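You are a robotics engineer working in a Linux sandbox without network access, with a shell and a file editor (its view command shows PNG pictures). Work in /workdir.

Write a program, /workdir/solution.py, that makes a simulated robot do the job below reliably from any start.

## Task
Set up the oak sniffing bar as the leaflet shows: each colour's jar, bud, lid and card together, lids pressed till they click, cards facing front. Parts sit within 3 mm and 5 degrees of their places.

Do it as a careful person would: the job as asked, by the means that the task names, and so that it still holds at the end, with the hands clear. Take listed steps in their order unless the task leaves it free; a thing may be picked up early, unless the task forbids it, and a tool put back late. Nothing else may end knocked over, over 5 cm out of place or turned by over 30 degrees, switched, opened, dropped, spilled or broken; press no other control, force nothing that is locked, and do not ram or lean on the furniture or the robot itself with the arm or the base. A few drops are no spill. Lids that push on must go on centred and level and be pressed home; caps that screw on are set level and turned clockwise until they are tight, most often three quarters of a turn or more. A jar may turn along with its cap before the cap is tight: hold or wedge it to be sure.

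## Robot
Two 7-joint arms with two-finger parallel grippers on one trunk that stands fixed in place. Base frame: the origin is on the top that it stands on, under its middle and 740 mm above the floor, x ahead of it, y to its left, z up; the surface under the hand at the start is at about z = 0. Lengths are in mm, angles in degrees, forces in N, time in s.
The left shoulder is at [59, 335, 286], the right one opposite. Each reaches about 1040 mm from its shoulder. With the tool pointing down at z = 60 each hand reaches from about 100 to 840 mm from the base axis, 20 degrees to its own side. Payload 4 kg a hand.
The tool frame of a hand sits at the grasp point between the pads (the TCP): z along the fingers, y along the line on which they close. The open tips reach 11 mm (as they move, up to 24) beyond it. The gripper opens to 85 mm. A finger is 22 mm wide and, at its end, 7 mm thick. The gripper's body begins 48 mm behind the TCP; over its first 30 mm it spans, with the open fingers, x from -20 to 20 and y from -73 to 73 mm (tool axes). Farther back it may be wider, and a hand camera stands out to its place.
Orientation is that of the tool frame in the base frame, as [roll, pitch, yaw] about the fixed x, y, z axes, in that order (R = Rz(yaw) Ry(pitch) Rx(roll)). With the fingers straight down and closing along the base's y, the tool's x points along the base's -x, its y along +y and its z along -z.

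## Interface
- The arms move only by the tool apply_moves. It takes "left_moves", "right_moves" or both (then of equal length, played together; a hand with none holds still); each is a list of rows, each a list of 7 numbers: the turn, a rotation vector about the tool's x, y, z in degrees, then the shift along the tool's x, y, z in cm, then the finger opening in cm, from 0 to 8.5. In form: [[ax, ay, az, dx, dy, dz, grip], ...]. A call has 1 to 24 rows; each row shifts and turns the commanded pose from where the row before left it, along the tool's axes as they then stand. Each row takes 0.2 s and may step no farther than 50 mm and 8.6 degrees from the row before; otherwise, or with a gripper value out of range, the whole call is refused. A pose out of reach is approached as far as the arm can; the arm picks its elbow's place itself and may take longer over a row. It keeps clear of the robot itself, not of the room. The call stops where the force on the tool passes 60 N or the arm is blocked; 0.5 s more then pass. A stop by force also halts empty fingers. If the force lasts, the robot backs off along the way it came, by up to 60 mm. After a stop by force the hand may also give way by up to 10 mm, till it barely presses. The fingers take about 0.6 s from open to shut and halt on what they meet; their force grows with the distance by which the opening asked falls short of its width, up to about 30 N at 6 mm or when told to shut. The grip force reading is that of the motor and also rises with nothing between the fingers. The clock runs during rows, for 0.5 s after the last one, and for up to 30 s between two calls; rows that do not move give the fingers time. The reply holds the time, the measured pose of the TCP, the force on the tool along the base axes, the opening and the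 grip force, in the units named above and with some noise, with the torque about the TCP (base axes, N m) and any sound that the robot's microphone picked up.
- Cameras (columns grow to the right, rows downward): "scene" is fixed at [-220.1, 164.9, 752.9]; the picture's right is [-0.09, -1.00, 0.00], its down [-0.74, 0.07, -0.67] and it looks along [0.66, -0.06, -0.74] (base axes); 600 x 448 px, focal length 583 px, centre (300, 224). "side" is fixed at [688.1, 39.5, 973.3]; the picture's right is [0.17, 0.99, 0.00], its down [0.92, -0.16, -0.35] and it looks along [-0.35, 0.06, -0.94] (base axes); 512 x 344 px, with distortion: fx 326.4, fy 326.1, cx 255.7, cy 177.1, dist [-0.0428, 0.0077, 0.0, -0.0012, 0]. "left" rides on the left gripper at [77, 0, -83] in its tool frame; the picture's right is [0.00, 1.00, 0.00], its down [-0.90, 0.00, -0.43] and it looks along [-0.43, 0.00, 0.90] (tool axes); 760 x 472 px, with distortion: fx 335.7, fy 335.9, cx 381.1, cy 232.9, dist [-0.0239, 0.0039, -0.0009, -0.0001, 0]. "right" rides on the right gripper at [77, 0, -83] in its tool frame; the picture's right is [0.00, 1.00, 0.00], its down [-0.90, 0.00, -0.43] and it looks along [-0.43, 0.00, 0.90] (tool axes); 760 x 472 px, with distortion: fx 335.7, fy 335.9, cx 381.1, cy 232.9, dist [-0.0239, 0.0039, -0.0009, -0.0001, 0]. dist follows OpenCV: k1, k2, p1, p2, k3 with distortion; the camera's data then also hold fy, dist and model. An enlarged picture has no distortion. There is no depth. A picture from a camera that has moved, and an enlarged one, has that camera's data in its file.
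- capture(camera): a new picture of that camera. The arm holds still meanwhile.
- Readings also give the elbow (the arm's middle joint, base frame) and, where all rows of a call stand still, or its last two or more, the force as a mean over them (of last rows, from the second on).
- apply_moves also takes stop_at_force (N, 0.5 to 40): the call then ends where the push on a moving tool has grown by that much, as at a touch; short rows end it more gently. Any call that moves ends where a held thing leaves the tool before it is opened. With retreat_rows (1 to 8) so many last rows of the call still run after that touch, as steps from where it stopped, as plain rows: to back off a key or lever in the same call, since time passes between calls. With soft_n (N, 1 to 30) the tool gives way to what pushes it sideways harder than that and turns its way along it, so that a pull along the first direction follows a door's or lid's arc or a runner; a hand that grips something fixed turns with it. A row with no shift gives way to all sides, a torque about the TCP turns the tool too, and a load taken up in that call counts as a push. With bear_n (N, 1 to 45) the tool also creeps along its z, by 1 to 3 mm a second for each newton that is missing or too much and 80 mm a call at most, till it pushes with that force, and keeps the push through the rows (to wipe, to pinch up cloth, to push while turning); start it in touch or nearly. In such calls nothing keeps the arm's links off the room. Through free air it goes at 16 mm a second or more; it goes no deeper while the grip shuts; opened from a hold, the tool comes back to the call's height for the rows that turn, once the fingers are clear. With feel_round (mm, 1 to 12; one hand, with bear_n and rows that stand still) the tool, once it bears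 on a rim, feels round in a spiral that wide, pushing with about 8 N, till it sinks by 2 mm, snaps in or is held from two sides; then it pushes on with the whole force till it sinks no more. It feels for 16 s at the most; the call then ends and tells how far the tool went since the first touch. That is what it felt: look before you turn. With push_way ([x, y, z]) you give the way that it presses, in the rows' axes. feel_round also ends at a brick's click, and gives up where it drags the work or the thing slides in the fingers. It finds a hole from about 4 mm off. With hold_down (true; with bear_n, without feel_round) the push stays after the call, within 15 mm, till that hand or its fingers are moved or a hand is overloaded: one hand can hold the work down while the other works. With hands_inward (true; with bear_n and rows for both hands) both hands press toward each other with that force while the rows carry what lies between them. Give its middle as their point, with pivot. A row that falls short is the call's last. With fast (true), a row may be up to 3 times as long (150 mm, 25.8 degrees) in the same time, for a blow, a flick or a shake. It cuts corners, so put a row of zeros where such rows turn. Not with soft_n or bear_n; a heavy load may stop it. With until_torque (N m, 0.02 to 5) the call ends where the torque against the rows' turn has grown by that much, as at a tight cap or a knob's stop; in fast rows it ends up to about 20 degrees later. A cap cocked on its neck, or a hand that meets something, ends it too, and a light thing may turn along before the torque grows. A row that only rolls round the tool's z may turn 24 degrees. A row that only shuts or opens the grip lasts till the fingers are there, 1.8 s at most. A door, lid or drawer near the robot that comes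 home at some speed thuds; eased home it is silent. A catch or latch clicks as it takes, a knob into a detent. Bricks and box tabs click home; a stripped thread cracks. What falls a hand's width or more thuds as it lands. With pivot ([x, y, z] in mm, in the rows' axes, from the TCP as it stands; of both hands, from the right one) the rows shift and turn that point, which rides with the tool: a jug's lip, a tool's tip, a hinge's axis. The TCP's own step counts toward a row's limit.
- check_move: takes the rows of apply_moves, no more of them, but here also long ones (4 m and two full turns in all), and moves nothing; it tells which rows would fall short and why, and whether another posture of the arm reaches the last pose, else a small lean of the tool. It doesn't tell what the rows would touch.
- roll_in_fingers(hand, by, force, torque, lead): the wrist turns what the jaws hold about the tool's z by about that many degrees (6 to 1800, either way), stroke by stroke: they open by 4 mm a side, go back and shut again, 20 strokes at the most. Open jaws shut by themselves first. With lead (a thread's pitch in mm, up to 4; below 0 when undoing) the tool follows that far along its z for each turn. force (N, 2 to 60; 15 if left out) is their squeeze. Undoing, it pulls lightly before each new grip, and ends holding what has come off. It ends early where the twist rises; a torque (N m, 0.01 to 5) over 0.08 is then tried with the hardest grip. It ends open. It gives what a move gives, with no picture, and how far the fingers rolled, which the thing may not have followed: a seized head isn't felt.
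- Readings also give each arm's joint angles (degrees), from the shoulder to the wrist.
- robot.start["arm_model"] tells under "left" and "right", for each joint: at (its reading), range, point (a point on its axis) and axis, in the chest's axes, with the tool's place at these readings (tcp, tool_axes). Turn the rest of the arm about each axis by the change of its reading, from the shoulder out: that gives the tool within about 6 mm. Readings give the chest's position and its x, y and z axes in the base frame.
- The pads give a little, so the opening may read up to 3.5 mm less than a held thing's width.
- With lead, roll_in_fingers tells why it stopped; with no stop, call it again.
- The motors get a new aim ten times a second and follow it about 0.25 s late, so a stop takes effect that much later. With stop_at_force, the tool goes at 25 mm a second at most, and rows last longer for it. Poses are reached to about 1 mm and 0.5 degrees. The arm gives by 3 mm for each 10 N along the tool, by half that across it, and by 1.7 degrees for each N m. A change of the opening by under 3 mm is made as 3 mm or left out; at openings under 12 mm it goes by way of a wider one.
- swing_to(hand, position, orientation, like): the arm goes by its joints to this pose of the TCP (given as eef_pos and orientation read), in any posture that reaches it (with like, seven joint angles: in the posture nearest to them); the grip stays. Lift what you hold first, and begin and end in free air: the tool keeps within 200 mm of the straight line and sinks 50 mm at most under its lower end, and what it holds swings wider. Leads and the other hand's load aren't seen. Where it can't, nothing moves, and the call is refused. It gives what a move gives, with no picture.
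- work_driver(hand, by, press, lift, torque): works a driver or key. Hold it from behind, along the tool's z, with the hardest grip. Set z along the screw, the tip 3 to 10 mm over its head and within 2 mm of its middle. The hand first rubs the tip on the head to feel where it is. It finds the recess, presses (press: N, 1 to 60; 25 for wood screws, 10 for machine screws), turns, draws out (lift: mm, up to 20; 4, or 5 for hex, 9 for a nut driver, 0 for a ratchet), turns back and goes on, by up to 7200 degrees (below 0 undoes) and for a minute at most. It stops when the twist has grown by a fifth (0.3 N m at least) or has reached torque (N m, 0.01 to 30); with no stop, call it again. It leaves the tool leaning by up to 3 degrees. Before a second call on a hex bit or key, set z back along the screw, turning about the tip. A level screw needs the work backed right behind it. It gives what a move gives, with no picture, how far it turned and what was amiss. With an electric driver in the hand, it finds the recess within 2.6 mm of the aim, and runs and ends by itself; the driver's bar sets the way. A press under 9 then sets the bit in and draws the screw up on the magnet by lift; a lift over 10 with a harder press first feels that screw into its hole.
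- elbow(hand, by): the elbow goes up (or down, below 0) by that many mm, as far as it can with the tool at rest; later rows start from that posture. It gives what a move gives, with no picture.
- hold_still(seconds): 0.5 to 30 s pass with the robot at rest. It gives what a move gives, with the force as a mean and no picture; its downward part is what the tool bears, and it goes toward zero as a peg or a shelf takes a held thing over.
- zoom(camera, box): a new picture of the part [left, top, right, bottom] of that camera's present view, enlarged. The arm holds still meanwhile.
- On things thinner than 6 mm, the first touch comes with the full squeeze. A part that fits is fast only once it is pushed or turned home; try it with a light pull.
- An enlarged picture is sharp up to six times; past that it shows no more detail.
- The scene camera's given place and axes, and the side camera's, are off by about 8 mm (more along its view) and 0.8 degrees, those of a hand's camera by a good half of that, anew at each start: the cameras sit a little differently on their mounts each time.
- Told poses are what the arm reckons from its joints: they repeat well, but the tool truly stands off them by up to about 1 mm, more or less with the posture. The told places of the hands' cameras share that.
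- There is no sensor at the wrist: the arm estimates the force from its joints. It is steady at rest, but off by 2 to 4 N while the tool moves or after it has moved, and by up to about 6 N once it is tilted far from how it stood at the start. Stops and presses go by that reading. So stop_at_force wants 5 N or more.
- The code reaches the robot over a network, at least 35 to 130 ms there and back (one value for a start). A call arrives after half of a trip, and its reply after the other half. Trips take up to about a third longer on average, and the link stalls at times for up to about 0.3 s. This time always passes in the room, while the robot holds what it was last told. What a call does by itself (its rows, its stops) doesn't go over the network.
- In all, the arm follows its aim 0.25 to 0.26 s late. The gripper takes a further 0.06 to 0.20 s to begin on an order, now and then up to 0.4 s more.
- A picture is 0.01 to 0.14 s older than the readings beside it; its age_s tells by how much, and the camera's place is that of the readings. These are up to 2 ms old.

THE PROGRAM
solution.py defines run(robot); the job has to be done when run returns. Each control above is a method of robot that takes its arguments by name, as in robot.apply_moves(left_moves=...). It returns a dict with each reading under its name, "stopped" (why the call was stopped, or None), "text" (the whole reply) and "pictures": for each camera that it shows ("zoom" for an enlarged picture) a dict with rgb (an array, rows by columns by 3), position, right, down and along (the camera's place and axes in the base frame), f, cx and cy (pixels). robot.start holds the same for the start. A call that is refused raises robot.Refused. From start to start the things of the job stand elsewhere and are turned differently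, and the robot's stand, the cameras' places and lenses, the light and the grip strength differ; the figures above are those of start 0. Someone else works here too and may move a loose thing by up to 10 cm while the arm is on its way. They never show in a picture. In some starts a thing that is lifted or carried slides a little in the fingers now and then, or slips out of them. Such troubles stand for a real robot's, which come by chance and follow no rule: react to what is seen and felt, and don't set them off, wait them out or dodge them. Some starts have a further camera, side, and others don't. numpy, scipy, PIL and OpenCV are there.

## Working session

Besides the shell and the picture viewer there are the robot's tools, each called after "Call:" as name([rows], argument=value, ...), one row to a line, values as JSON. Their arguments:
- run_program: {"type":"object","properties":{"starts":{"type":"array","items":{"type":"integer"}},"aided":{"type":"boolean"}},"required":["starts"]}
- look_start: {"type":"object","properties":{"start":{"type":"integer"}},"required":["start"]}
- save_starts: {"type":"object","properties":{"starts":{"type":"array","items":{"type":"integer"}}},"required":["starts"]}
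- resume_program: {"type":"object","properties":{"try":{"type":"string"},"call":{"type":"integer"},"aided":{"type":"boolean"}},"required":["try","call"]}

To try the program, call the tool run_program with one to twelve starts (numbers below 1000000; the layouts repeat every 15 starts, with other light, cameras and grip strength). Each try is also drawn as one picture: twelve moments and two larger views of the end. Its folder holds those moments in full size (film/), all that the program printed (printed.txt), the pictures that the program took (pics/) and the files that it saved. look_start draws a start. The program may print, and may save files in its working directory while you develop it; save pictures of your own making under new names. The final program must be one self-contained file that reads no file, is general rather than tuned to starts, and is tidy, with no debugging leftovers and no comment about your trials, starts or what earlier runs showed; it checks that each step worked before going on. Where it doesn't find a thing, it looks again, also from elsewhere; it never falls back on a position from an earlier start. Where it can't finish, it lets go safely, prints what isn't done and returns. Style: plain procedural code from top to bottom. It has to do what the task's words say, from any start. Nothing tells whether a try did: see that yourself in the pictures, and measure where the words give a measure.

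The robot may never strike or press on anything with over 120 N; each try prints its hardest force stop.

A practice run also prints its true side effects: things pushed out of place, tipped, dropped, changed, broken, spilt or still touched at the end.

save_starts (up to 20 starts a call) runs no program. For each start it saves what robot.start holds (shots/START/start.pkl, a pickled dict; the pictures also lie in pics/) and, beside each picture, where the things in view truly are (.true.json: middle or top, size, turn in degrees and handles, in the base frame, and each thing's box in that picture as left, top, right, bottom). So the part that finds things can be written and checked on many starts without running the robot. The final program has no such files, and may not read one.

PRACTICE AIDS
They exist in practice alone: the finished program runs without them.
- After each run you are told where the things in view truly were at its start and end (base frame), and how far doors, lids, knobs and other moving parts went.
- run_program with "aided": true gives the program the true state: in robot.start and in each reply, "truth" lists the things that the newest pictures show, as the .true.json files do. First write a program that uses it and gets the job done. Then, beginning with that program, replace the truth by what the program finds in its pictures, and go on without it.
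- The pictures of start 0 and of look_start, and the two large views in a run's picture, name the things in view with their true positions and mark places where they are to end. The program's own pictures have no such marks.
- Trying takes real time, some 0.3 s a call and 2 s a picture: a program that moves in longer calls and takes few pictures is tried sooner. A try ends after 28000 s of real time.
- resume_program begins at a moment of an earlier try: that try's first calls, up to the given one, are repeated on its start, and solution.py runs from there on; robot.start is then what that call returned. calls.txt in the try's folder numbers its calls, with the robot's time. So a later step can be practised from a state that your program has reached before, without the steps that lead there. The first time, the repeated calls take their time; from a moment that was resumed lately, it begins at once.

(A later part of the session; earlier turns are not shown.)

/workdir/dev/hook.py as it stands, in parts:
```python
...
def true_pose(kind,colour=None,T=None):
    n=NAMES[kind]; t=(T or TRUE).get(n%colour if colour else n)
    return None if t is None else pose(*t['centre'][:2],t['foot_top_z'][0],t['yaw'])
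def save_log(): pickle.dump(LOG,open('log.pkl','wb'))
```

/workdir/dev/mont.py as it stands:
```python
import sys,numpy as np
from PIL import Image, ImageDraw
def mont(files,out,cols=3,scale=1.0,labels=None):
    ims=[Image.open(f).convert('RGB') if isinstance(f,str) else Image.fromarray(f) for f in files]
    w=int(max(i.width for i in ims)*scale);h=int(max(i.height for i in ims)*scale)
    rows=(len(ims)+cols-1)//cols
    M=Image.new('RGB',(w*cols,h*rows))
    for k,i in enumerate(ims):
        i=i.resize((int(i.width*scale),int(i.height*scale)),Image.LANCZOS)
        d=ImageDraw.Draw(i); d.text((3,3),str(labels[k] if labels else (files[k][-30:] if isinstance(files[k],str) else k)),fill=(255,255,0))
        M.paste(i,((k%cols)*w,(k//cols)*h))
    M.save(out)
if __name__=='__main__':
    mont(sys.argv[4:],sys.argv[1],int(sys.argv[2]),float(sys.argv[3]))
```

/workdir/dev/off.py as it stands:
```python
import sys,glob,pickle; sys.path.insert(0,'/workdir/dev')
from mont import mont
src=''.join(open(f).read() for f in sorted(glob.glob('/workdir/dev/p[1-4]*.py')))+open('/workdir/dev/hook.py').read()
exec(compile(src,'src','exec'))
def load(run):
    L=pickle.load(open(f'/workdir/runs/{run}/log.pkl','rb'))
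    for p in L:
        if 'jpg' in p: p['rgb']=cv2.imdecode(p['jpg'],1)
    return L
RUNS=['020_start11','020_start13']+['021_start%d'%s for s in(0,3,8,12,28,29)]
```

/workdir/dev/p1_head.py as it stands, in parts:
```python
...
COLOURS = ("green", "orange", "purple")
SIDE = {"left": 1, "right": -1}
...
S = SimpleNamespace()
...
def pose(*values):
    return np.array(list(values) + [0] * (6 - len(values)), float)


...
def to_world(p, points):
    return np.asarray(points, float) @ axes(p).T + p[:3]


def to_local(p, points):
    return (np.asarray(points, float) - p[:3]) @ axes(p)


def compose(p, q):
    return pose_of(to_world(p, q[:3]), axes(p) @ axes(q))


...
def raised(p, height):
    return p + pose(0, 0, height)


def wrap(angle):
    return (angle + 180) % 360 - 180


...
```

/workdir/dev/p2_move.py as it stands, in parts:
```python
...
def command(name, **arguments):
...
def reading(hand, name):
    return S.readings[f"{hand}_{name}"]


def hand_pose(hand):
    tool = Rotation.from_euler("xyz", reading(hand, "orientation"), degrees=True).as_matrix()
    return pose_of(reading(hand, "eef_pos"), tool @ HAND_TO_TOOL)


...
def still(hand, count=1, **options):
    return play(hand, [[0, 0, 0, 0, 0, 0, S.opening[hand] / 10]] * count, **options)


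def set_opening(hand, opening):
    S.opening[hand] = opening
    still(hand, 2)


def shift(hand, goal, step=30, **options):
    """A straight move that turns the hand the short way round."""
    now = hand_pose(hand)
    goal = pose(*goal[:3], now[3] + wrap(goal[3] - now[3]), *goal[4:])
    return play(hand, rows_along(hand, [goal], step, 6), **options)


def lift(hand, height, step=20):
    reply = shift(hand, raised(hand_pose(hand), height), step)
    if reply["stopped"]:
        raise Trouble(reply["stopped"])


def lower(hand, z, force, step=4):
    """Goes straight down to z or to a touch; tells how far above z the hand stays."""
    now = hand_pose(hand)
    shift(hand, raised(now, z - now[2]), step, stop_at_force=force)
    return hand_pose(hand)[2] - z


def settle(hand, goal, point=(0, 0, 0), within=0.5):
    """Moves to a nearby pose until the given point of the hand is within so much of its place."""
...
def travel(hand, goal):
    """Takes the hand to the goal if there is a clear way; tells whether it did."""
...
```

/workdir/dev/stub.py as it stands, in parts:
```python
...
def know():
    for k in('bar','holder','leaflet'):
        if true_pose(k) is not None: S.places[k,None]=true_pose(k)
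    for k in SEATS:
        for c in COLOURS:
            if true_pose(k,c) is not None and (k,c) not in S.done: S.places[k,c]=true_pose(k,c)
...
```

View /workdir/dev/m1.png

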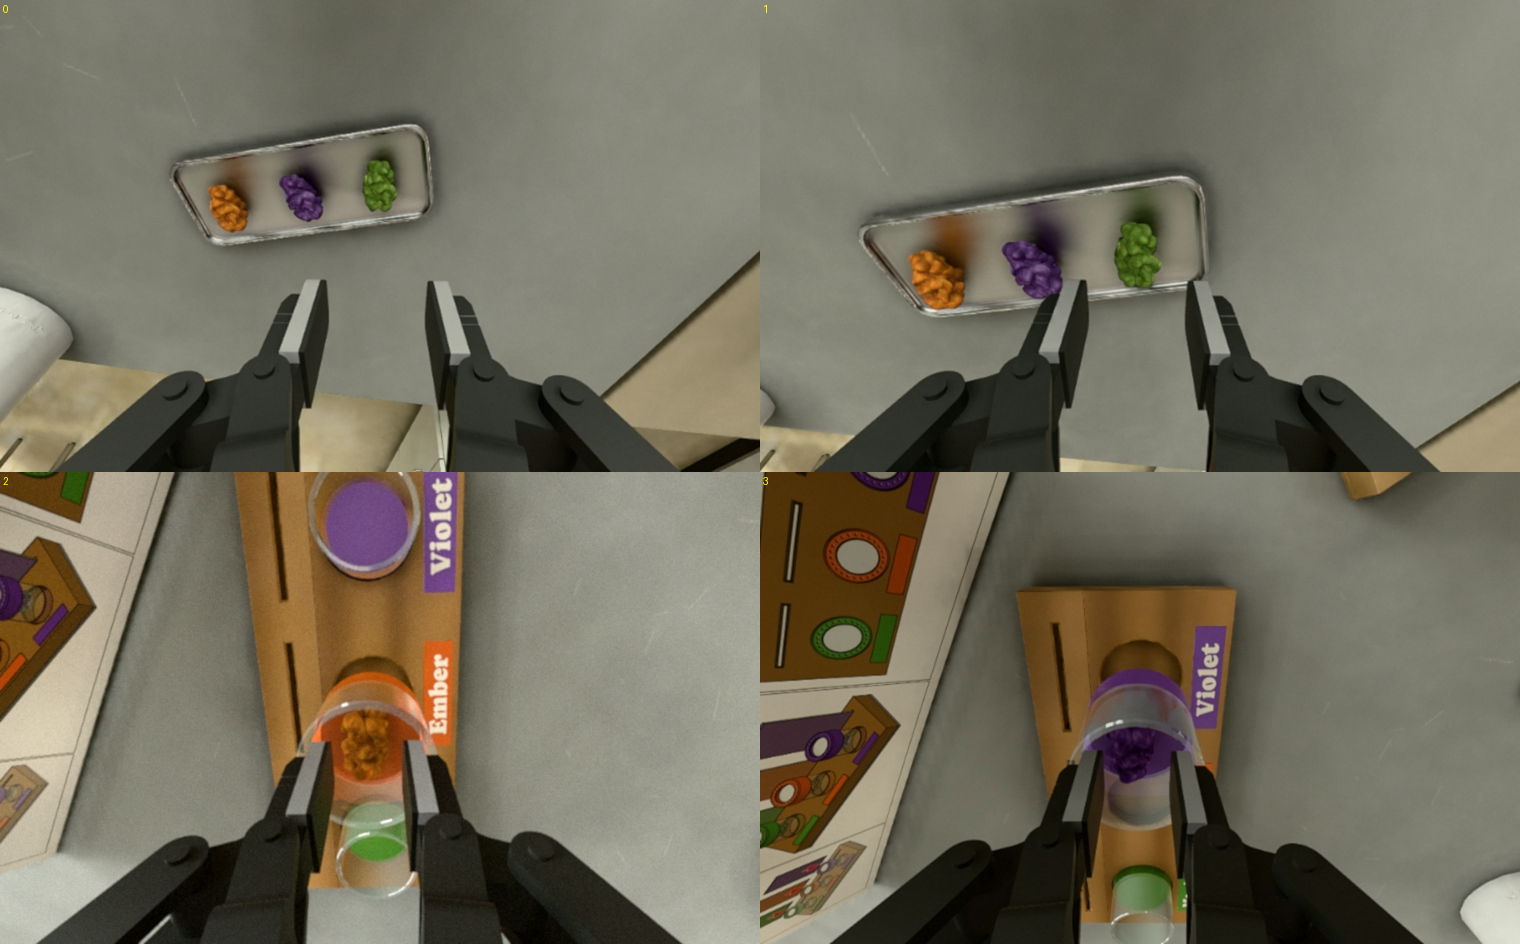

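```bash
cd /workdir && cat runs/018_start7/printed.txt | cut -c1-200; cat runs/017_start7/printed.txt | cut -c1-200 | head -50
cat > dev/x1.py <<'E'
def restore(robot):
    S.robot,S.readings=robot,robot.start
    S.opening={h:round(reading(h,'finger_gap')) for h in SIDE}; S.load=dict.fromkeys(SIDE); S.places={}; S.done=set()
    S.active=min(SIDE,key=lambda h:abs(hand_pose(h)[1]-50))
    for cam in('scene',S.active): command('capture',camera=cam)
    know()
def tb(c): 
    command('capture',camera=S.active); t=TRUE[c+' bud']; return t['centre'],t['yaw'],t['tilt'],t['foot_top_z']
def run(robot):
    restore(robot); h=S.active; print(h,hand_pose(h),tb('green'))
    for o in(27,24,28,23,27,22,26,21,25,20,24,19,25):
        S.opening[h]=o; r=still(h,4); print(o,reading(h,'finger_gap'),reading(h,'finger_force'),reading(h,'ft_force'),r['stopped'],tb('green'))
    save_log()
E
cat dev/p1_head.py dev/p2_move.py dev/p4_steps.py dev/hook.py dev/stub.py dev/x1.py > solution.py
```

```text
[434.2   53.   130.2  143.6   -0.12  -0.16] [ 399.8 -329.7  429.9  179.9   -0.1    0. ]
    true purple bud [255.0, -275.0, 14.0] 22.0 0 [4.0, 23.0]
down [ 253.5  -273.9    33.2    21.8     0.06    0.13] F [0.0, -0.4, 0.0] gap 36.4 0.0 t 52.1
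grip 28 [ 253.6  -274.     33.3    21.8     0.06    0.13] F [0.0, -0.4, -0.5] gap 28.4 0.1 t 53.1
grip 25 [ 253.6  -273.9    33.3    21.8     0.06    0.13] F [-0.1, -0.5, -0.5] gap 25.6 0.0 t 54.3
grip 22 [ 253.6  -273.9    33.3    21.8     0.06    0.13] F [-0.1, -0.4, -0.5] gap 22.4 0.1 t 55.6
grip 19 [ 253.6  -274.     33.5    21.8     0.06    0.13] F [-0.1, -0.4, -0.4] gap 28.8 0.9 t 56.8
grip 16 [ 253.6  -274.     33.5    21.8     0.06    0.13] F [-0.1, -0.4, -0.4] gap 17.2 3.4 t 57.8
grip [ 253.7  -274.2    33.5    21.8    -0.04    0.09] F [-0.2, 0.0, 2.0] gap 9.6 28.2 t 59.3
    true purple bud [255.0, -274.0, 14.0] 22.0 0 [4.0, 23.0]
above [456.8  -40.5  107.7  103.5   -0.02   0.1 ] F [0.6, 0.4, 1.3] gap 9.6 28.0 t 63.2
    true purple bud [457.0, -39.0, 88.0] 103.0 0 [78.0, 98.0]
z 92 [456.5  -40.5   91.1  103.5    0.07   0.12] F [0.7, -1.0, 1.5] gap 9.6 28.3 t 64.7
z 89 [456.8  -40.7   88.2  103.5   -0.02   0.1 ] F [-0.3, 0.3, 1.5] gap 9.6 28.1 t 65.4
z 86 [456.8  -41.2   85.7  103.5   -0.02   0.1 ] F [-0.5, 0.0, 1.3] gap 9.6 28.2 t 66.2
z 83 [456.4  -40.1   81.9  103.5    0.07   0.12] F [0.6, 0.1, 0.0] gap 9.6 28.0 t 66.9
z 80 [456.6  -40.6   78.9  103.5    0.07   0.12] F [-1.1, -1.5, 1.0] gap 9.6 27.5 t 67.7
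z 77 [456.4  -40.6   76.8  103.5    0.07   0.12] F [-0.2, -0.3, -0.4] gap 9.6 28.2 t 68.4
z 74 [456.8  -40.9   73.2  103.5    0.07   0.12] F [0.0, 0.6, 0.4] gap 9.6 28.1 t 69.1
z 71 [456.4  -40.5   70.9  103.5   -0.02   0.1 ] F [0.8, 0.2, 0.3] gap 9.6 28.2 t 69.9
z 68 [456.6  -40.6   67.1  103.5    0.07   0.12] F [-1.2, -0.2, 1.8] gap 9.6 28.2 t 70.6
z 65 [456.5  -40.3   64.9  103.5    0.07   0.12] F [0.3, 1.5, -0.1] gap 9.6 28.4 t 71.4
z 62 [456.7  -40.7   64.5  103.5   -0.02   0.1 ] F [-0.7, 2.3, 4.4] gap 9.6 28.0 t 72.1
z 59 [457.2  -41.2   64.3  103.5   -0.02   0.1 ] F [-1.9, 3.7, 10.0] gap 9.6 28.6 t 72.8
    true purple bud [457.0, -40.0, 45.0] 103.0 0 [35.0, 54.0]
open [457.2  -41.2   64.3  103.5   -0.02   0.1 ] F [-0.6, 1.3, 0.2] gap 13.2 0.1 t 74.5
    true purple bud [457.0, -40.0, 45.0] 103.0 0 [35.0, 54.0]
     {'stopped': None}
    true purple bud [457.0, -40.0, 45.0] 103.0 0 [35.0, 54.0]
    true purple sniffing jar [457.0, -39.0, 41.0] -84.0 0 [15.0, 67.0]
    true orange bud [252.0, -228.0, 14.0] 8.0 0 [4.0, 23.0]
down [ 250.8  -226.5    36.1  -172.2     0.17    0.23] F [0.8, -0.3, 1.5] gap 36.4 0.1 t 82.9
grip 28 [ 250.9  -226.5    36.2  -172.2     0.18    0.13] F [0.8, -0.2, 1.3] gap 28.4 0.1 t 83.9
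grip 25 [ 250.9  -226.5    36.1  -172.2     0.18    0.13] F [0.7, -0.1, 1.4] gap 25.2 0.0 t 85.1
grip 22 [ 250.1  -226.9    35.7  -172.2     0.18    0.13] F [0.9, -0.2, 1.3] gap 22.4 0.0 t 86.4
grip 19 [ 251.   -228.1    36.   -172.2     0.18    0.13] F [0.9, 0.1, 1.6] gap 20.4 2.5 t 87.1
grip [ 250.9  -228.     36.   -172.2     0.18    0.13] F [0.9, 0.2, 1.6] gap 20.4 2.2 t 87.8
    true orange bud [252.0, -227.0, 14.0] 8.0 1 [4.0, 24.0]
above [434.    52.   107.8  103.8    0.22   0.36] F [-0.7, 0.3, 1.0] gap 20.4 2.2 t 91.6
    true orange bud [434.0, 51.0, 85.0] -76.0 2 [75.0, 96.0]
z 92 [433.8   52.7   91.3  103.8    0.32   0.39] F [-0.1, 1.6, 0.4] gap 20.4 2.3 t 93.1
z 89 [434.2   52.6   88.2  103.8    0.32   0.39] F [0.9, 0.6, 1.7] gap 20.4 2.7 t 93.8
z 86 [434.4   52.6   85.8  103.8    0.22   0.36] F [0.6, 0.8, 2.5] gap 20.4 2.8 t 94.5
z 83 [435.1   52.1   85.   103.9    0.19   0.05] F [-0.1, 0.8, 7.4] gap 20.4 2.0 t 95.3
    true orange bud [436.0, 51.0, 63.0] -76.0 1 [53.0, 73.0]
open [435.    52.    85.1  103.9    0.19   0.05] F [-0.8, -0.5, 1.6] gap 24.0 0.1 t 96.6
    true orange bud [435.0, 49.0, 45.0] -80.0 2 [34.0, 55.0]
     {'stopped': None}
    true orange bud [435.0, 49.0, 45.0] -80.0 2 [35.0, 55.0]
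    true orange sniffing jar [435.0, 53.0, 41.0] -95.0 0 [15.0, 67.0]
[434.2   53.   130.2  143.6   -0.12  -0.16] [ 399.8 -329.7  429.9  179.9   -0.1    0. ]
Traceback (most recent call last):
  File "solution.py", line 126, in run
    a=S[h+'_aim']; go(h,[[a[0],a[1],180,a[3]],[P[0],P[1],180,y],[P[0],P[1],80,y]],36); shot(h,tag=n+' hover'); zoom_on(h,[P[0],P[1],14],30,n+' hoverzoom'); tshow(n)
                                                                                                               ~~~~~~~^^^^^^^^^^^^^^^^^^^^^^^^^^^^^^^^^^^^
  File "solution.py", line 85, in zoom_on
    p,R=tool(h); s=S['robot'].start['pictures'][h]; p0,R0=tool(h,S['robot'].start)
                   ~~~~~~~~~~~~~~~~~~~~~~~~~~~~^^^
KeyError: 'left'
```

Call:
resume_program(try="runs/022_start1", call=130, aided=true)

```text
start 1: the program ran to its end; ended at 237 s after 29 calls; force stops 0; side effects: none; picture: runs/023_start1/film.png
truly, at the start (base frame, mm): oak jar bar middle [340.0, -18.0, 14.0], turned -20.0 degrees; green sniffing jar middle [48.0, 102.0, 26.0], turned -55.0 degrees; green bud middle [416.0, -390.0, 14.0], turned 56.0 degrees; green name card middle [544.0, -236.0, 63.0], turned -75.0 degrees; orange sniffing jar middle [146.0, 86.0, 26.0], turned -26.0 degrees; orange bud middle [328.0, -351.0, 14.0], turned 70.0 degrees; orange name card middle [580.0, -227.0, 63.0], turned -75.0 degrees; purple sniffing jar middle [130.0, -114.0, 26.0], turned -61.0 degrees; purple bud middle [372.0, -371.0, 14.0], turned 84.0 degrees; purple name card middle [507.0, -246.0, 63.0], turned -75.0 degrees; green lens lid middle [205.0, 165.0, 8.0], turned -62.0 degrees; orange lens lid middle [112.0, 182.0, 8.0], turned -45.0 degrees; purple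 lens lid middle [184.0, 311.0, 8.0], turned -40.0 degrees; leaflet middle [510.0, 179.0, 133.0], turned -50.0 degrees; card holder middle [542.0, -237.0, 13.0], turned -75.0 degrees; sample tray middle [372.0, -371.0, 4.0], turned -24.0 degrees
truly, at the end (base frame, mm): oak jar bar middle [340.0, -18.0, 14.0], turned -20.0 degrees; green sniffing jar middle [248.0, 6.0, 41.0], turned -5.0 degrees; green bud middle [415.0, -390.0, 14.0], turned 56.0 degrees; green name card middle [544.0, -236.0, 63.0], turned -75.0 degrees; orange sniffing jar middle [337.0, -26.0, 41.0], turned 145.0 degrees; orange bud middle [328.0, -351.0, 14.0], turned 70.0 degrees; orange name card middle [580.0, -227.0, 63.0], turned -75.0 degrees; purple sniffing jar middle [427.0, -58.0, 41.0], turned -5.0 degrees; purple bud middle [372.0, -371.0, 14.0], turned 84.0 degrees; purple name card middle [507.0, -246.0, 63.0], turned -75.0 degrees; green lens lid middle [205.0, 165.0, 8.0], turned -62.0 degrees; orange lens lid middle [112.0, 182.0, 8.0], turned -45.0 degrees; purple lens lid middle [184.0, 311.0, 8.0], turned -40.0 degrees; sample tray middle [372.0, -371.0, 4.0], turned -24.0 degrees; card holder middle [542.0, -237.0, 13.0], turned -75.0 degrees; stock carton middle [827.0, -544.0, 45.0], turned -48.0 degrees
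right [ 418.2 -386.3   36.6 -124.   -10.2   -0.1] ([416.0, -390.0, 14.0], 56.0, 0, [4.0, 23.0])
27 27.6 0.1 [1.7, 0.1, 1.0] None ([416.0, -390.0, 14.0], 56.0, 0, [4.0, 23.0])
24 24.3 0.1 [1.5, 0.0, 1.1] None ([416.0, -390.0, 14.0], 56.0, 0, [4.0, 23.0])
28 28.3 0.1 [1.7, 0.0, 1.1] None ([416.0, -390.0, 14.0], 56.0, 0, [4.0, 23.0])
23 23.6 0.0 [1.5, 0.1, 1.1] None ([416.0, -390.0, 14.0], 56.0, 0, [4.0, 23.0])
27 27.6 0.1 [1.4, 0.2, 1.2] None ([416.0, -390.0, 14.0], 56.0, 0, [4.0, 23.0])
22 22.4 0.0 [1.7, 0.1, 1.0] None ([416.0, -390.0, 14.0], 56.0, 0, [4.0, 23.0])
26 26.4 0.1 [1.9, 0.2, 1.0] None ([416.0, -390.0, 14.0], 56.0, 0, [4.0, 23.0])
21 21.7 0.5 [1.6, 0.1, 0.9] None ([416.0, -390.0, 14.0], 56.0, 0, [4.0, 23.0])
25 24.3 0.0 [1.7, 0.0, 1.1] None ([416.0, -390.0, 14.0], 56.0, 0, [4.0, 23.0])
20 20.3 2.0 [1.5, 0.1, 1.1] None ([416.0, -391.0, 14.0], 56.0, 2, [4.0, 24.0])
24 23.9 0.2 [1.6, 0.4, 1.0] None ([416.0, -390.0, 14.0], 56.0, 0, [4.0, 23.0])
19 19.6 3.4 [1.6, 0.0, 1.4] None ([416.0, -390.0, 14.0], 56.0, 0, [4.0, 24.0])
25 25.3 0.1 [1.6, 0.1, 0.9] None ([415.0, -390.0, 14.0], 56.0, 0, [4.0, 23.0])
```

```bash
cd /workdir && cat > dev/restore.py <<'E'
def restore(robot):
    S.robot,S.readings=robot,robot.start
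    S.opening={h:round(reading(h,'finger_gap')) for h in SIDE}; S.load=dict.fromkeys(SIDE); S.places={}; S.done=set()
    S.active=min(SIDE,key=lambda h:abs(hand_pose(h)[1]-50))
    for cam in('scene',S.active): command('capture',camera=cam)
    know()
E
cat > dev/x1.py <<'E'
def tb(c): 
    command('capture',camera=S.active); return TRUE[c+' bud']
def run(robot):
    restore(robot); h=S.active; rng=np.random.default_rng(1)
    lift(h,30)
    for k in range(24):
        tip,sq,op=[(4,19.5,23.5),(4,19.5,30),(2,19.5,23.5),(4,20.3,24.3)][k%4]
        t=tb('green'); g=pose(*t['centre'][:2],t['foot_top_z'][0]+tip+23.9,t['yaw']+180*round(wrap(-124-t['yaw'])/180))+np.r_[rng.uniform(-.7,.7,2),0,rng.uniform(-3,3),0,0]
        S.opening[h]=32; shift(h,raised(g,22)); settle(h,g)
        z=hand_pose(h)[2]-t['foot_top_z'][0]-23.9
        set_opening(h,25); set_opening(h,sq); f=reading(h,'finger_force'); gap=reading(h,'finger_gap')
        lift(h,30); d=pose(400,-270,23.9+tip+33-tip,-124); shift(h,raised(d,10)); shift(h,d); t1=tb('green'); H=hand_pose(h)
        set_opening(h,op); still(h,6); t2=tb('green')
        print(k,(tip,sq,op),'tip %.1f f %.1f gap %.1f'%(z,f,gap),'held',to_local(H,t1['centre']).round(0),wrap(2*(t1['yaw']-H[3]))//2,t1['tilt'],'land',to_local(H,t2['centre']).round(0)[:2],wrap(2*(t2['yaw']-H[3]))//2,t2['tilt'])
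    save_log()
E
cat dev/p1_head.py dev/p2_move.py dev/p4_steps.py dev/hook.py dev/stub.py dev/restore.py dev/x1.py > solution.py
```

```text
(no output)
```

Call:
resume_program(try="runs/022_start1", call=130, aided=true)

```text
start 1: the program crashed; ended at 476 s after 270 calls; force stops 0; side effects: sb bud green broken; picture: runs/024_start1/film.png
truly, at the start (base frame, mm): oak jar bar middle [340.0, -18.0, 14.0], turned -20.0 degrees; green sniffing jar middle [48.0, 102.0, 26.0], turned -55.0 degrees; green bud middle [416.0, -390.0, 14.0], turned 56.0 degrees; green name card middle [544.0, -236.0, 63.0], turned -75.0 degrees; orange sniffing jar middle [146.0, 86.0, 26.0], turned -26.0 degrees; orange bud middle [328.0, -351.0, 14.0], turned 70.0 degrees; orange name card middle [580.0, -227.0, 63.0], turned -75.0 degrees; purple sniffing jar middle [130.0, -114.0, 26.0], turned -61.0 degrees; purple bud middle [372.0, -371.0, 14.0], turned 84.0 degrees; purple name card middle [507.0, -246.0, 63.0], turned -75.0 degrees; green lens lid middle [205.0, 165.0, 8.0], turned -62.0 degrees; orange lens lid middle [112.0, 182.0, 8.0], turned -45.0 degrees; purple lens lid middle [184.0, 311.0, 8.0], turned -40.0 degrees; leaflet middle [510.0, 179.0, 133.0], turned -50.0 degrees; card holder middle [542.0, -237.0, 13.0], turned -75.0 degrees; sample tray middle [372.0, -371.0, 4.0], turned -24.0 degrees
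truly, at the end (base frame, mm): oak jar bar middle [340.0, -18.0, 14.0], turned -20.0 degrees; green sniffing jar middle [248.0, 6.0, 41.0], turned -5.0 degrees; green bud middle [376.0, -256.0, 9.0], turned 59.0 degrees; green name card middle [544.0, -236.0, 63.0], turned -75.0 degrees; orange sniffing jar middle [337.0, -26.0, 41.0], turned 145.0 degrees; orange bud middle [328.0, -351.0, 14.0], turned 70.0 degrees; orange name card middle [580.0, -227.0, 63.0], turned -75.0 degrees; purple sniffing jar middle [427.0, -58.0, 41.0], turned -5.0 degrees; purple bud middle [372.0, -371.0, 14.0], turned 84.0 degrees; purple name card middle [507.0, -246.0, 63.0], turned -75.0 degrees; green lens lid middle [205.0, 165.0, 8.0], turned -62.0 degrees; orange lens lid middle [112.0, 182.0, 8.0], turned -45.0 degrees; purple lens lid middle [184.0, 311.0, 8.0], turned -40.0 degrees; sample tray middle [372.0, -371.0, 4.0], turned -24.0 degrees; card holder middle [542.0, -237.0, 13.0], turned -75.0 degrees
 -6.0 60 land [2. 0.] -6.0 60
  !! stopped 90 stopped in row 2 (right hand): the held thing left the tool; the commanded pose is now the measured one
6 (2, 19.5, 23.5) tip 4.5 f 0.6 gap 19.6 held [  2.   1. -47.] -4.0 60 land [2. 1.] -4.0 60
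  !! stopped 106 stopped in row 2 (right hand): the held thing left the tool; the commanded pose is now the measured one
7 (4, 20.3, 24.3) tip 4.3 f 0.9 gap 18.8 held [ -1.   0. -14.] 0.0 60 land [-1.  0.] 0.0 60
8 (4, 19.5, 23.5) tip 4.5 f 2.7 gap 18.1 held [  4. -18. -48.] 7.0 3 land [  4. -18.] 7.0 3
9 (4, 19.5, 30) tip 4.2 f 2.3 gap 19.2 held [ -1.   0. -18.] 0.0 4 land [-0. 21.] 0.0 123
  !! stopped 149 stopped in row 1 (right hand): the held thing left the tool; the commanded pose is now the measured one
10 (2, 19.5, 23.5) tip 5.5 f 3.4 gap 19.2 held [  1.   1. -16.] 0.0 124 land [1. 7.] -1.0 177
11 (4, 20.3, 24.3) tip 4.6 f 0.1 gap 20.7 held [ -0.   0. -17.] 0.0 177 land [ 1. -0.] 0.0 177
12 (4, 19.5, 23.5) tip 4.5 f 1.9 gap 19.2 held [ -1.  -0. -17.] 0.0 177 land [-1. 23.] 0.0 57
13 (4, 19.5, 30) tip 5.3 f 0.0 gap 15.6 held [  0.  -0. -15.] -1.0 56 land [ 0. -0.] 0.0 57
  !! stopped 208 stopped in row 2 (right hand): the held thing left the tool; the commanded pose is now the measured one
14 (2, 19.5, 23.5) tip 5.4 f 3.8 gap 18.1 held [  1.  -0. -48.] 3.0 57 land [ 1. -0.] 3.0 57
15 (4, 20.3, 24.3) tip 5.3 f 2.8 gap 18.8 held [  2.  -0. -48.] 5.0 57 land [ 2. -0.] 5.0 57
16 (4, 19.5, 23.5) tip 5.2 f 6.1 gap 17.3 held [  1.  -1. -15.] 0.0 56 land [  1. -28.] 0.0 123
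  !! stopped 253 stopped in row 2 (right hand): the held thing left the tool; the commanded pose is now the measured one
17 (4, 19.5, 30) tip 5.6 f 2.1 gap 18.1 held [  1. -27. -47.] 1.0 123 land [  1. -27.] 1.0 123
  !! stopped 270 stopped in row 2 (right hand): the held thing left the tool; the commanded pose is now the measured one
Traceback (most recent call last):
  File "solution.py", line 579, in run
    lift(h,30); d=pose(400,-270,23.9+tip+33-tip,-124); shift(h,raised(d,10)); shift(h,d); t1=tb('green'); H=hand_pose(h)
    ~~~~^^^^^^
  File "solution.py", line 175, in lift
    raise Trouble(reply["stopped"])
<run_path>.Trouble: stopped in row 2 (right hand): the held thing left the tool; the commanded pose is now the measured one
```

```bash
cd /workdir && head -12 runs/024_start1/printed.txt | cut -c1-200; cat > /tmp/a.py <<'E'
exec(open('dev/off.py').read())
L=load('024_start1')
ims=[p['rgb'][150:400,250:510] for p in L if p['cam']!='scene'][:24]
mont(ims,'dev/m1.png',6,1.0)
E
python /tmp/a.py
```

```text
0 (4, 19.5, 23.5) tip 4.4 f 2.9 gap 19.6 held [  1.  -0. -18.] -1.0 2 land [ 4. 30.] 1.0 60
1 (4, 19.5, 30) tip 4.4 f 3.7 gap 19.6 held [  1.   0. -15.] 0.0 60 land [ 1. -5.] 20.0 60
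  !! stopped 38 stopped in row 2 (right hand): the held thing left the tool; the commanded pose is now the measured one
2 (2, 19.5, 23.5) tip 4.6 f 1.7 gap 19.9 held [  0.  -0. -14.] -1.0 60 land [2. 3.] -3.0 60
  !! stopped 51 stopped in row 2 (right hand): the held thing left the tool; the commanded pose is now the measured one
3 (4, 20.3, 24.3) tip 4.4 f 0.0 gap 20.7 held [  1.   1. -47.] -2.0 60 land [1. 1.] -2.0 60
4 (4, 19.5, 23.5) tip 4.4 f 0.0 gap 19.6 held [  2.   0. -47.] -5.0 60 land [2. 0.] -5.0 60
5 (4, 19.5, 30) tip 4.6 f 0.1 gap 19.2 held [  2.   0. -47.] -6.0 60 land [2. 0.] -6.0 60
  !! stopped 90 stopped in row 2 (right hand): the held thing left the tool; the commanded pose is now the measured one
6 (2, 19.5, 23.5) tip 4.5 f 0.6 gap 19.6 held [  2.   1. -47.] -4.0 60 land [2. 1.] -4.0 60
  !! stopped 106 stopped in row 2 (right hand): the held thing left the tool; the commanded pose is now the measured one
7 (4, 20.3, 24.3) tip 4.3 f 0.9 gap 18.8 held [ -1.   0. -14.] 0.0 60 land [-1.  0.] 0.0 60Traceback (most recent call last):
  File "/tmp/a.py", line 2, in <module>
    L=load('024_start1')
  File "<string>", line 6, in load
FileNotFoundError: [Errno 2] No such file or directory: '/workdir/runs/024_start1/log.pkl'
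```

View /workdir/dev/m1.png

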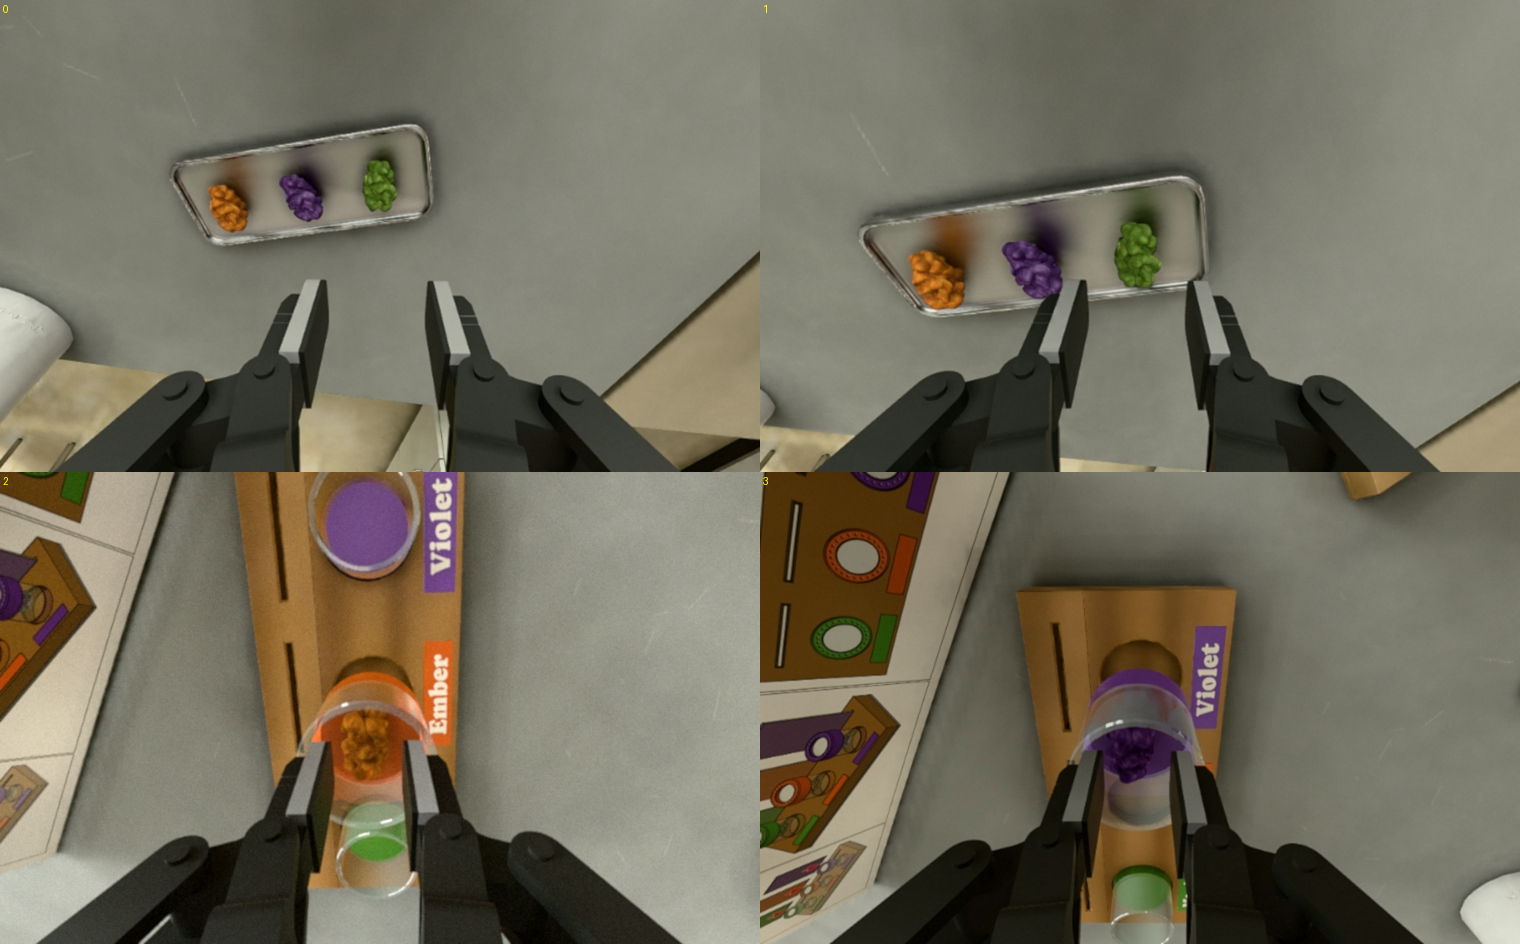

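```bash
cd /workdir && cat > dev/x1.py <<'E'
def tb(c): 
    command('capture',camera=S.active); return TRUE[c+' bud']
def run(robot):
    restore(robot); h=S.active; rng=np.random.default_rng(1)
    lift(h,30); base=13.5
    for k in range(36):
        e,sq,op,drop=[(3,19.5,23.5,20),(3,19.5,32,20),(3,18.5,22.5,20),(3,19.5,32,27)][k%4]
        t=tb('green'); g=pose(*t['centre'][:2],base-e+23.9,t['yaw']+180*round(wrap(-124-t['yaw'])/180))+np.r_[rng.uniform(-.5,.5,2),0,rng.uniform(-2,2),0,0]
        S.opening[h]=32; shift(h,raised(g,22)); shift(h,raised(g,3)); shift(h,g)
        z=base+23.9-hand_pose(h)[2]; base=9.5
        set_opening(h,25); set_opening(h,sq); f=reading(h,'finger_force'); gap=reading(h,'finger_gap')
        shift(h,raised(hand_pose(h),30)); d=pose(400,-250,9.5-e+23.9+drop,-124); shift(h,raised(d,10)); shift(h,d); t1=tb('green'); H=hand_pose(h)
        set_opening(h,op); still(h,6); t2=tb('green')
        a,b=to_local(H,t1['centre']),to_local(H,t2['centre'])
        print(k%4,'e %.1f f %.1f g %.1f'%(z,f,gap),'held %d %d %d'%tuple(a.round()),'%d'%(wrap(2*(t1['yaw']-H[3]))/2),t1['tilt'],'land %d %d'%tuple(b.round()[:2]),'%d'%(wrap(2*(t2['yaw']-H[3]))/2),t2['tilt'])
E
cat dev/p1_head.py dev/p2_move.py dev/p4_steps.py dev/hook.py dev/stub.py dev/restore.py dev/x1.py > solution.py
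```

```text
(no output)
```

Call:
resume_program(try="runs/022_start1", call=130, aided=true)

```text
start 1: the program ran to its end; ended at 638 s after 471 calls; force stops 0; side effects: sb bud green broken; picture: runs/025_start1/film.png
truly, at the start (base frame, mm): oak jar bar middle [340.0, -18.0, 14.0], turned -20.0 degrees; green sniffing jar middle [48.0, 102.0, 26.0], turned -55.0 degrees; green bud middle [416.0, -390.0, 14.0], turned 56.0 degrees; green name card middle [544.0, -236.0, 63.0], turned -75.0 degrees; orange sniffing jar middle [146.0, 86.0, 26.0], turned -26.0 degrees; orange bud middle [328.0, -351.0, 14.0], turned 70.0 degrees; orange name card middle [580.0, -227.0, 63.0], turned -75.0 degrees; purple sniffing jar middle [130.0, -114.0, 26.0], turned -61.0 degrees; purple bud middle [372.0, -371.0, 14.0], turned 84.0 degrees; purple name card middle [507.0, -246.0, 63.0], turned -75.0 degrees; green lens lid middle [205.0, 165.0, 8.0], turned -62.0 degrees; orange lens lid middle [112.0, 182.0, 8.0], turned -45.0 degrees; purple lens lid middle [184.0, 311.0, 8.0], turned -40.0 degrees; leaflet middle [510.0, 179.0, 133.0], turned -50.0 degrees; card holder middle [542.0, -237.0, 13.0], turned -75.0 degrees; sample tray middle [372.0, -371.0, 4.0], turned -24.0 degrees
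truly, at the end (base frame, mm): oak jar bar middle [340.0, -18.0, 14.0], turned -20.0 degrees; green sniffing jar middle [248.0, 6.0, 41.0], turned -5.0 degrees; green bud middle [440.0, -257.0, 10.0], turned -81.0 degrees; green name card middle [544.0, -236.0, 63.0], turned -75.0 degrees; orange sniffing jar middle [337.0, -26.0, 41.0], turned 145.0 degrees; orange bud middle [328.0, -351.0, 14.0], turned 70.0 degrees; orange name card middle [580.0, -227.0, 63.0], turned -75.0 degrees; purple sniffing jar middle [427.0, -58.0, 41.0], turned -5.0 degrees; purple bud middle [372.0, -371.0, 14.0], turned 84.0 degrees; purple name card middle [508.0, -246.0, 63.0], turned -75.0 degrees; green lens lid middle [205.0, 165.0, 8.0], turned -62.0 degrees; orange lens lid middle [112.0, 182.0, 8.0], turned -45.0 degrees; purple lens lid middle [184.0, 311.0, 8.0], turned -40.0 degrees; sample tray middle [372.0, -371.0, 4.0], turned -24.0 degrees; card holder middle [542.0, -237.0, 13.0], turned -75.0 degrees; leaflet middle [510.0, 179.0, 133.0], turned -50.0 degrees
0 e 2.1 f 3.2 g 19.6 held -1 0 -21 0 7 land -9 9 -46 60
1 e 3.4 f 1.8 g 19.9 held 0 0 -20 0 60 land -4 0 -3 0
2 e 2.0 f 5.3 g 18.8 held 0 0 -22 0 2 land 4 27 -6 120
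3 e 2.7 f 2.6 g 19.6 held -1 0 -21 0 120 land 6 3 -17 180
0 e 2.5 f 1.8 g 19.9 held 1 0 -21 0 177 land 3 3 0 180
1 e 3.5 f 2.8 g 19.6 held 0 0 -20 0 179 land 3 -5 7 180
2 e 3.4 f 2.9 g 19.6 held -1 0 -20 0 180 land 3 -2 -1 180
3 e 3.0 f 2.1 g 19.9 held 0 0 -21 0 179 land 14 22 55 60
0 e 2.6 f 3.5 g 19.6 held 0 0 -21 0 60 land -1 -14 0 120
1 e 3.6 f 1.8 g 19.9 held 1 0 -20 0 120 land 1 29 -2 60
2 e 2.5 f 4.3 g 18.8 held -1 0 -21 0 60 land -2 1 0 60
  !! stopped 152 stopped in row 2 (right hand): the held thing left the tool; the commanded pose is now the measured one
3 e 2.5 f 0.2 g 19.6 held -1 1 -47 1 60 land -1 1 1 60
0 e 2.6 f 0.0 g 19.6 held 0 0 -40 1 60 land 0 0 1 60
1 e 3.4 f 0.1 g 19.6 held 0 0 -41 2 60 land 0 0 2 60
2 e 3.2 f 0.4 g 18.8 held -1 0 -20 0 60 land 53 -20 -5 4
3 e 3.1 f 2.3 g 19.2 held 0 0 -22 0 5 land -10 1 9 56
0 e 2.9 f 1.7 g 19.6 held 0 0 -21 0 53 land 2 42 13 124
1 e 3.2 f 2.4 g 19.2 held 0 0 -22 0 123 land 4 3 -5 124
2 e 4.0 f 3.3 g 18.8 held 0 0 -21 0 123 land -2 -8 -11 176
3 e 3.6 f 1.4 g 19.9 held 1 -1 -21 0 175 land 1 -14 0 120
0 e 2.4 f 0.1 g 19.6 held 0 -14 -41 0 120 land 0 -14 0 120
1 e 2.8 f 0.0 g 19.6 held 1 -14 -40 0 120 land 1 -14 0 120
2 e 2.9 f 0.6 g 18.8 held 1 0 -21 0 119 land -3 -4 -13 120
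3 e 3.4 f 0.0 g 19.6 held -3 -4 -47 -13 120 land -3 -4 -13 120
0 e 3.6 f 0.0 g 19.6 held -4 -4 -40 -14 120 land -4 -4 -14 120
1 e 2.6 f 0.2 g 19.6 held -3 -3 -40 -13 120 land -3 -3 -13 120
2 e 2.7 f 0.7 g 18.8 held 0 0 -21 0 120 land 1 1 0 120
3 e 3.1 f 0.0 g 19.9 held 1 0 -47 -1 120 land 1 0 -1 120
0 e 3.3 f 0.0 g 19.9 held 0 1 -40 0 120 land 0 1 0 120
1 e 3.0 f 0.1 g 19.6 held 0 1 -40 -1 120 land 0 1 -1 120
2 e 3.1 f 0.7 g 19.2 held 0 0 -21 0 120 land -2 -6 -1 120
3 e 2.6 f 0.1 g 19.9 held -2 -9 -48 -2 120 land -2 -9 -2 120
0 e 3.1 f 0.1 g 19.9 held -2 -10 -40 -3 120 land -2 -10 -3 120
1 e 2.8 f 0.0 g 19.9 held -2 -9 -40 -3 120 land -2 -9 -3 120
2 e 2.9 f 0.6 g 19.2 held 0 0 -20 0 120 land 1 -1 0 120
3 e 2.3 f 0.6 g 19.2 held 0 0 -21 0 120 land -16 37 43 60
```

View /workdir/runs/022_start2/film.png

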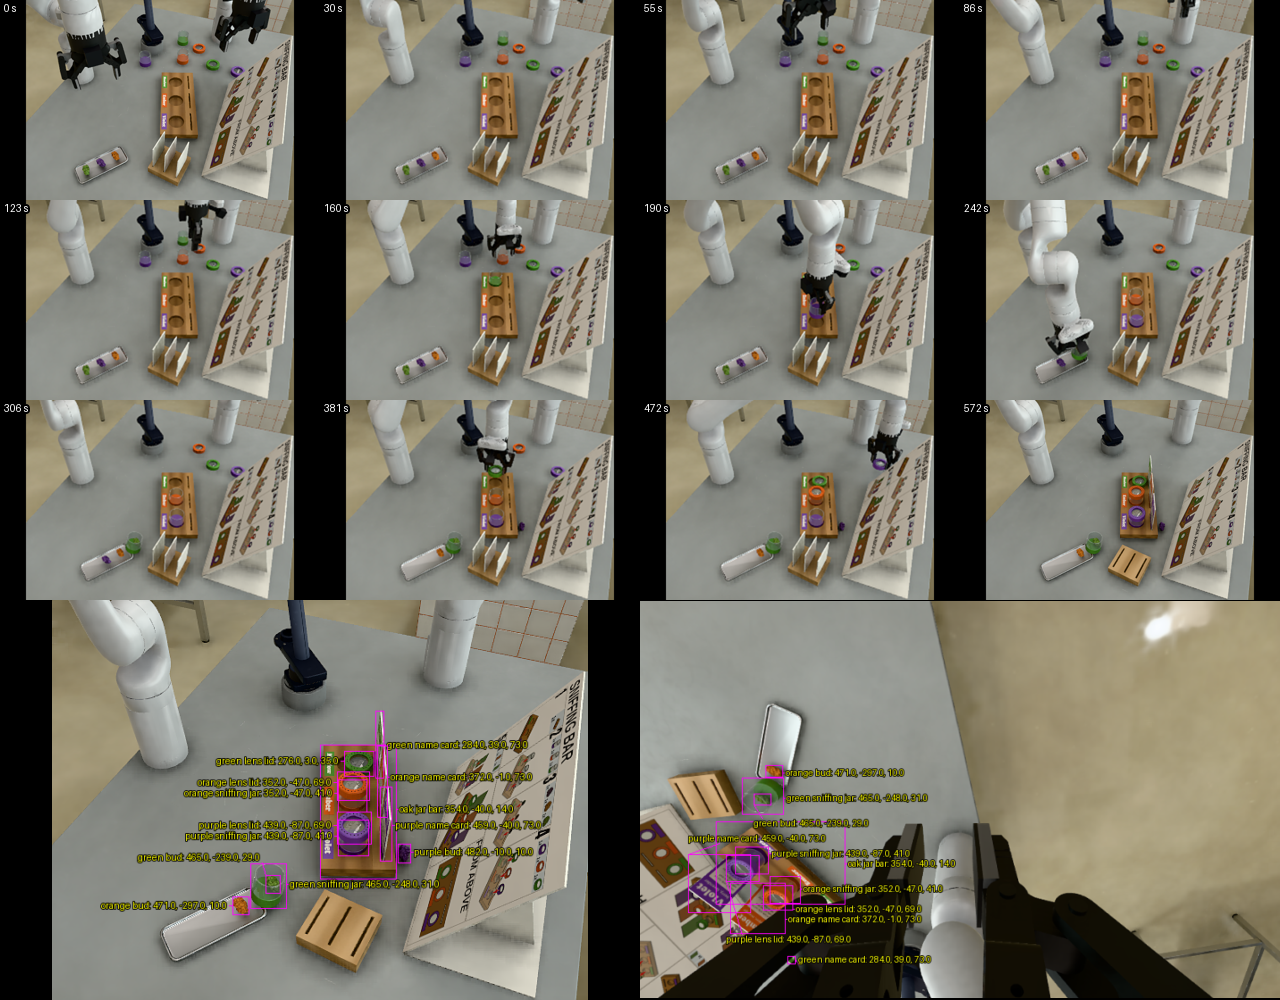

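```bash
cd /workdir && cat > dev/x1.py <<'E'
def run(robot):
    restore(robot); h=S.active
    J=true_pose('jar','purple'); J[3]=160; print(J,hand_pose(h))
    S.opening[h]=20; lift(h,10)
    shift(h,raised(J,100))
    for pitch in (0,):
      for gap in (22,18,23,19,15,20,16,21,17,13,9):
        set_opening(h,gap); tip=pose(J[0],J[1],69,160,pitch); g=compose(tip,pose(0,0,23.9)); shift(h,g); shift(h,g)
        lower(h,g[2]-31,5,2); H=hand_pose(h)
        print(pitch,gap,reading(h,'finger_gap'),'depth %.1f'%(67-to_world(H,[0,0,-23.9])[2]),reading(h,'ft_force'),(H-g)[:2])
        shift(h,raised(g,3),5)
    for c,sq in zip(COLOURS,(18.5,17.5,16.5)):
        P=S.places['bud',c]; g=pose(*P[:2],13.5-4+23.9,P[3]+180); S.opening[h]=32; travel(h,raised(g,80)); shift(h,raised(g,20)); shift(h,raised(g,3)); shift(h,g)
        set_opening(h,25); set_opening(h,sq); still(h,5); command('capture',camera=h); print(c,sq,reading(h,'finger_gap'),reading(h,'finger_force'),TRUE[c+' bud'])
        set_opening(h,30); lift(h,50)
E
cat dev/p1_head.py dev/p2_move.py dev/p4_steps.py dev/hook.py dev/stub.py dev/restore.py dev/x1.py > solution.py
```

```text
(no output)
```

Call:
resume_program(try="runs/022_start1", call=121, aided=true)

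```text
start 1: the program ran to its end; ended at 338 s after 92 calls; force stops 0; side effects: sb bud green broken; picture: runs/026_start1/film.png
truly, at the start (base frame, mm): oak jar bar middle [340.0, -18.0, 14.0], turned -20.0 degrees; green sniffing jar middle [48.0, 102.0, 26.0], turned -55.0 degrees; green bud middle [416.0, -390.0, 14.0], turned 56.0 degrees; green name card middle [544.0, -236.0, 63.0], turned -75.0 degrees; orange sniffing jar middle [146.0, 86.0, 26.0], turned -26.0 degrees; orange bud middle [328.0, -351.0, 14.0], turned 70.0 degrees; orange name card middle [580.0, -227.0, 63.0], turned -75.0 degrees; purple sniffing jar middle [130.0, -114.0, 26.0], turned -61.0 degrees; purple bud middle [372.0, -371.0, 14.0], turned 84.0 degrees; purple name card middle [507.0, -246.0, 63.0], turned -75.0 degrees; green lens lid middle [205.0, 165.0, 8.0], turned -62.0 degrees; orange lens lid middle [112.0, 182.0, 8.0], turned -45.0 degrees; purple lens lid middle [184.0, 311.0, 8.0], turned -40.0 degrees; leaflet middle [510.0, 179.0, 133.0], turned -50.0 degrees; card holder middle [542.0, -237.0, 13.0], turned -75.0 degrees; sample tray middle [372.0, -371.0, 4.0], turned -24.0 degrees
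truly, at the end (base frame, mm): oak jar bar middle [340.0, -18.0, 14.0], turned -20.0 degrees; green sniffing jar middle [248.0, 6.0, 41.0], turned -5.0 degrees; green bud middle [416.0, -391.0, 14.0], turned 56.0 degrees; green name card middle [544.0, -236.0, 63.0], turned -75.0 degrees; orange sniffing jar middle [337.0, -26.0, 41.0], turned 145.0 degrees; orange bud middle [328.0, -351.0, 14.0], turned 70.0 degrees; orange name card middle [580.0, -227.0, 63.0], turned -75.0 degrees; purple sniffing jar middle [427.0, -58.0, 41.0], turned -5.0 degrees; purple bud middle [372.0, -371.0, 14.0], turned 84.0 degrees; purple name card middle [507.0, -246.0, 63.0], turned -75.0 degrees; green lens lid middle [205.0, 165.0, 8.0], turned -62.0 degrees; orange lens lid middle [112.0, 182.0, 8.0], turned -45.0 degrees; purple lens lid middle [184.0, 311.0, 8.0], turned -40.0 degrees; sample tray middle [371.0, -371.0, 4.0], turned -24.0 degrees; card holder middle [542.0, -237.0, 13.0], turned -75.0 degrees
[427. -58.  15. 160.   0.   0.] [ 429.1  -55.   123.1 -110.2  -10.     0.2]
0 22 18.4 depth 6.4 [0.6, -0.7, -0.2] [-0.1  0.8]
0 18 17.7 depth 7.6 [0.4, -0.2, 0.7] [0.1 0. ]
0 23 23.2 depth 5.9 [0.5, -0.6, 1.1] [0.4 0. ]
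0 19 19.2 depth 6.5 [-0.4, -0.5, 1.2] [ 0.6 -0.2]
0 15 14.8 depth 28.4 [0.7, 0.7, 2.3] [ 0.1 -0.5]
0 20 15.6 depth 27.7 [-0.2, -1.3, 1.3] [ 0.6 -0.6]
0 16 16.3 depth 27.6 [1.3, -0.5, 1.9] [ 0.5 -0.1]
0 21 17.3 depth 27.5 [0.8, -1.0, 2.2] [-0.1  0. ]
0 17 17.3 depth 27.5 [1.3, -0.1, 2.8] [0.5 0. ]
0 13 12.7 depth 28.8 [0.8, 0.0, 1.3] [ 0. -1.]
0 9 9.7 depth 28.7 [0.4, -0.3, 0.8] [-0.4  0.2]
  !! stopped 66 stopped in row 2 (right hand): the held thing left the tool; the commanded pose is now the measured one
green 18.5 18.8 0.1 {'name': 'green bud', 'centre': [416.0, -391.0, 14.0], 'size': [34.0, 22.0, 19.0], 'yaw': 56.0, 'tilt': 0, 'foot_top_z': [4.0, 23.0]}
orange 17.5 18.1 7.5 {'name': 'orange bud', 'centre': [328.0, -351.0, 14.0], 'size': [34.0, 22.0, 19.0], 'yaw': 70.0, 'tilt': 0, 'foot_top_z': [4.0, 24.0]}
purple 16.5 18.4 5.7 {'name': 'purple bud', 'centre': [372.0, -371.0, 14.0], 'size': [34.0, 22.0, 19.0], 'yaw': 84.0, 'tilt': 0, 'foot_top_z': [4.0, 23.0]}
```

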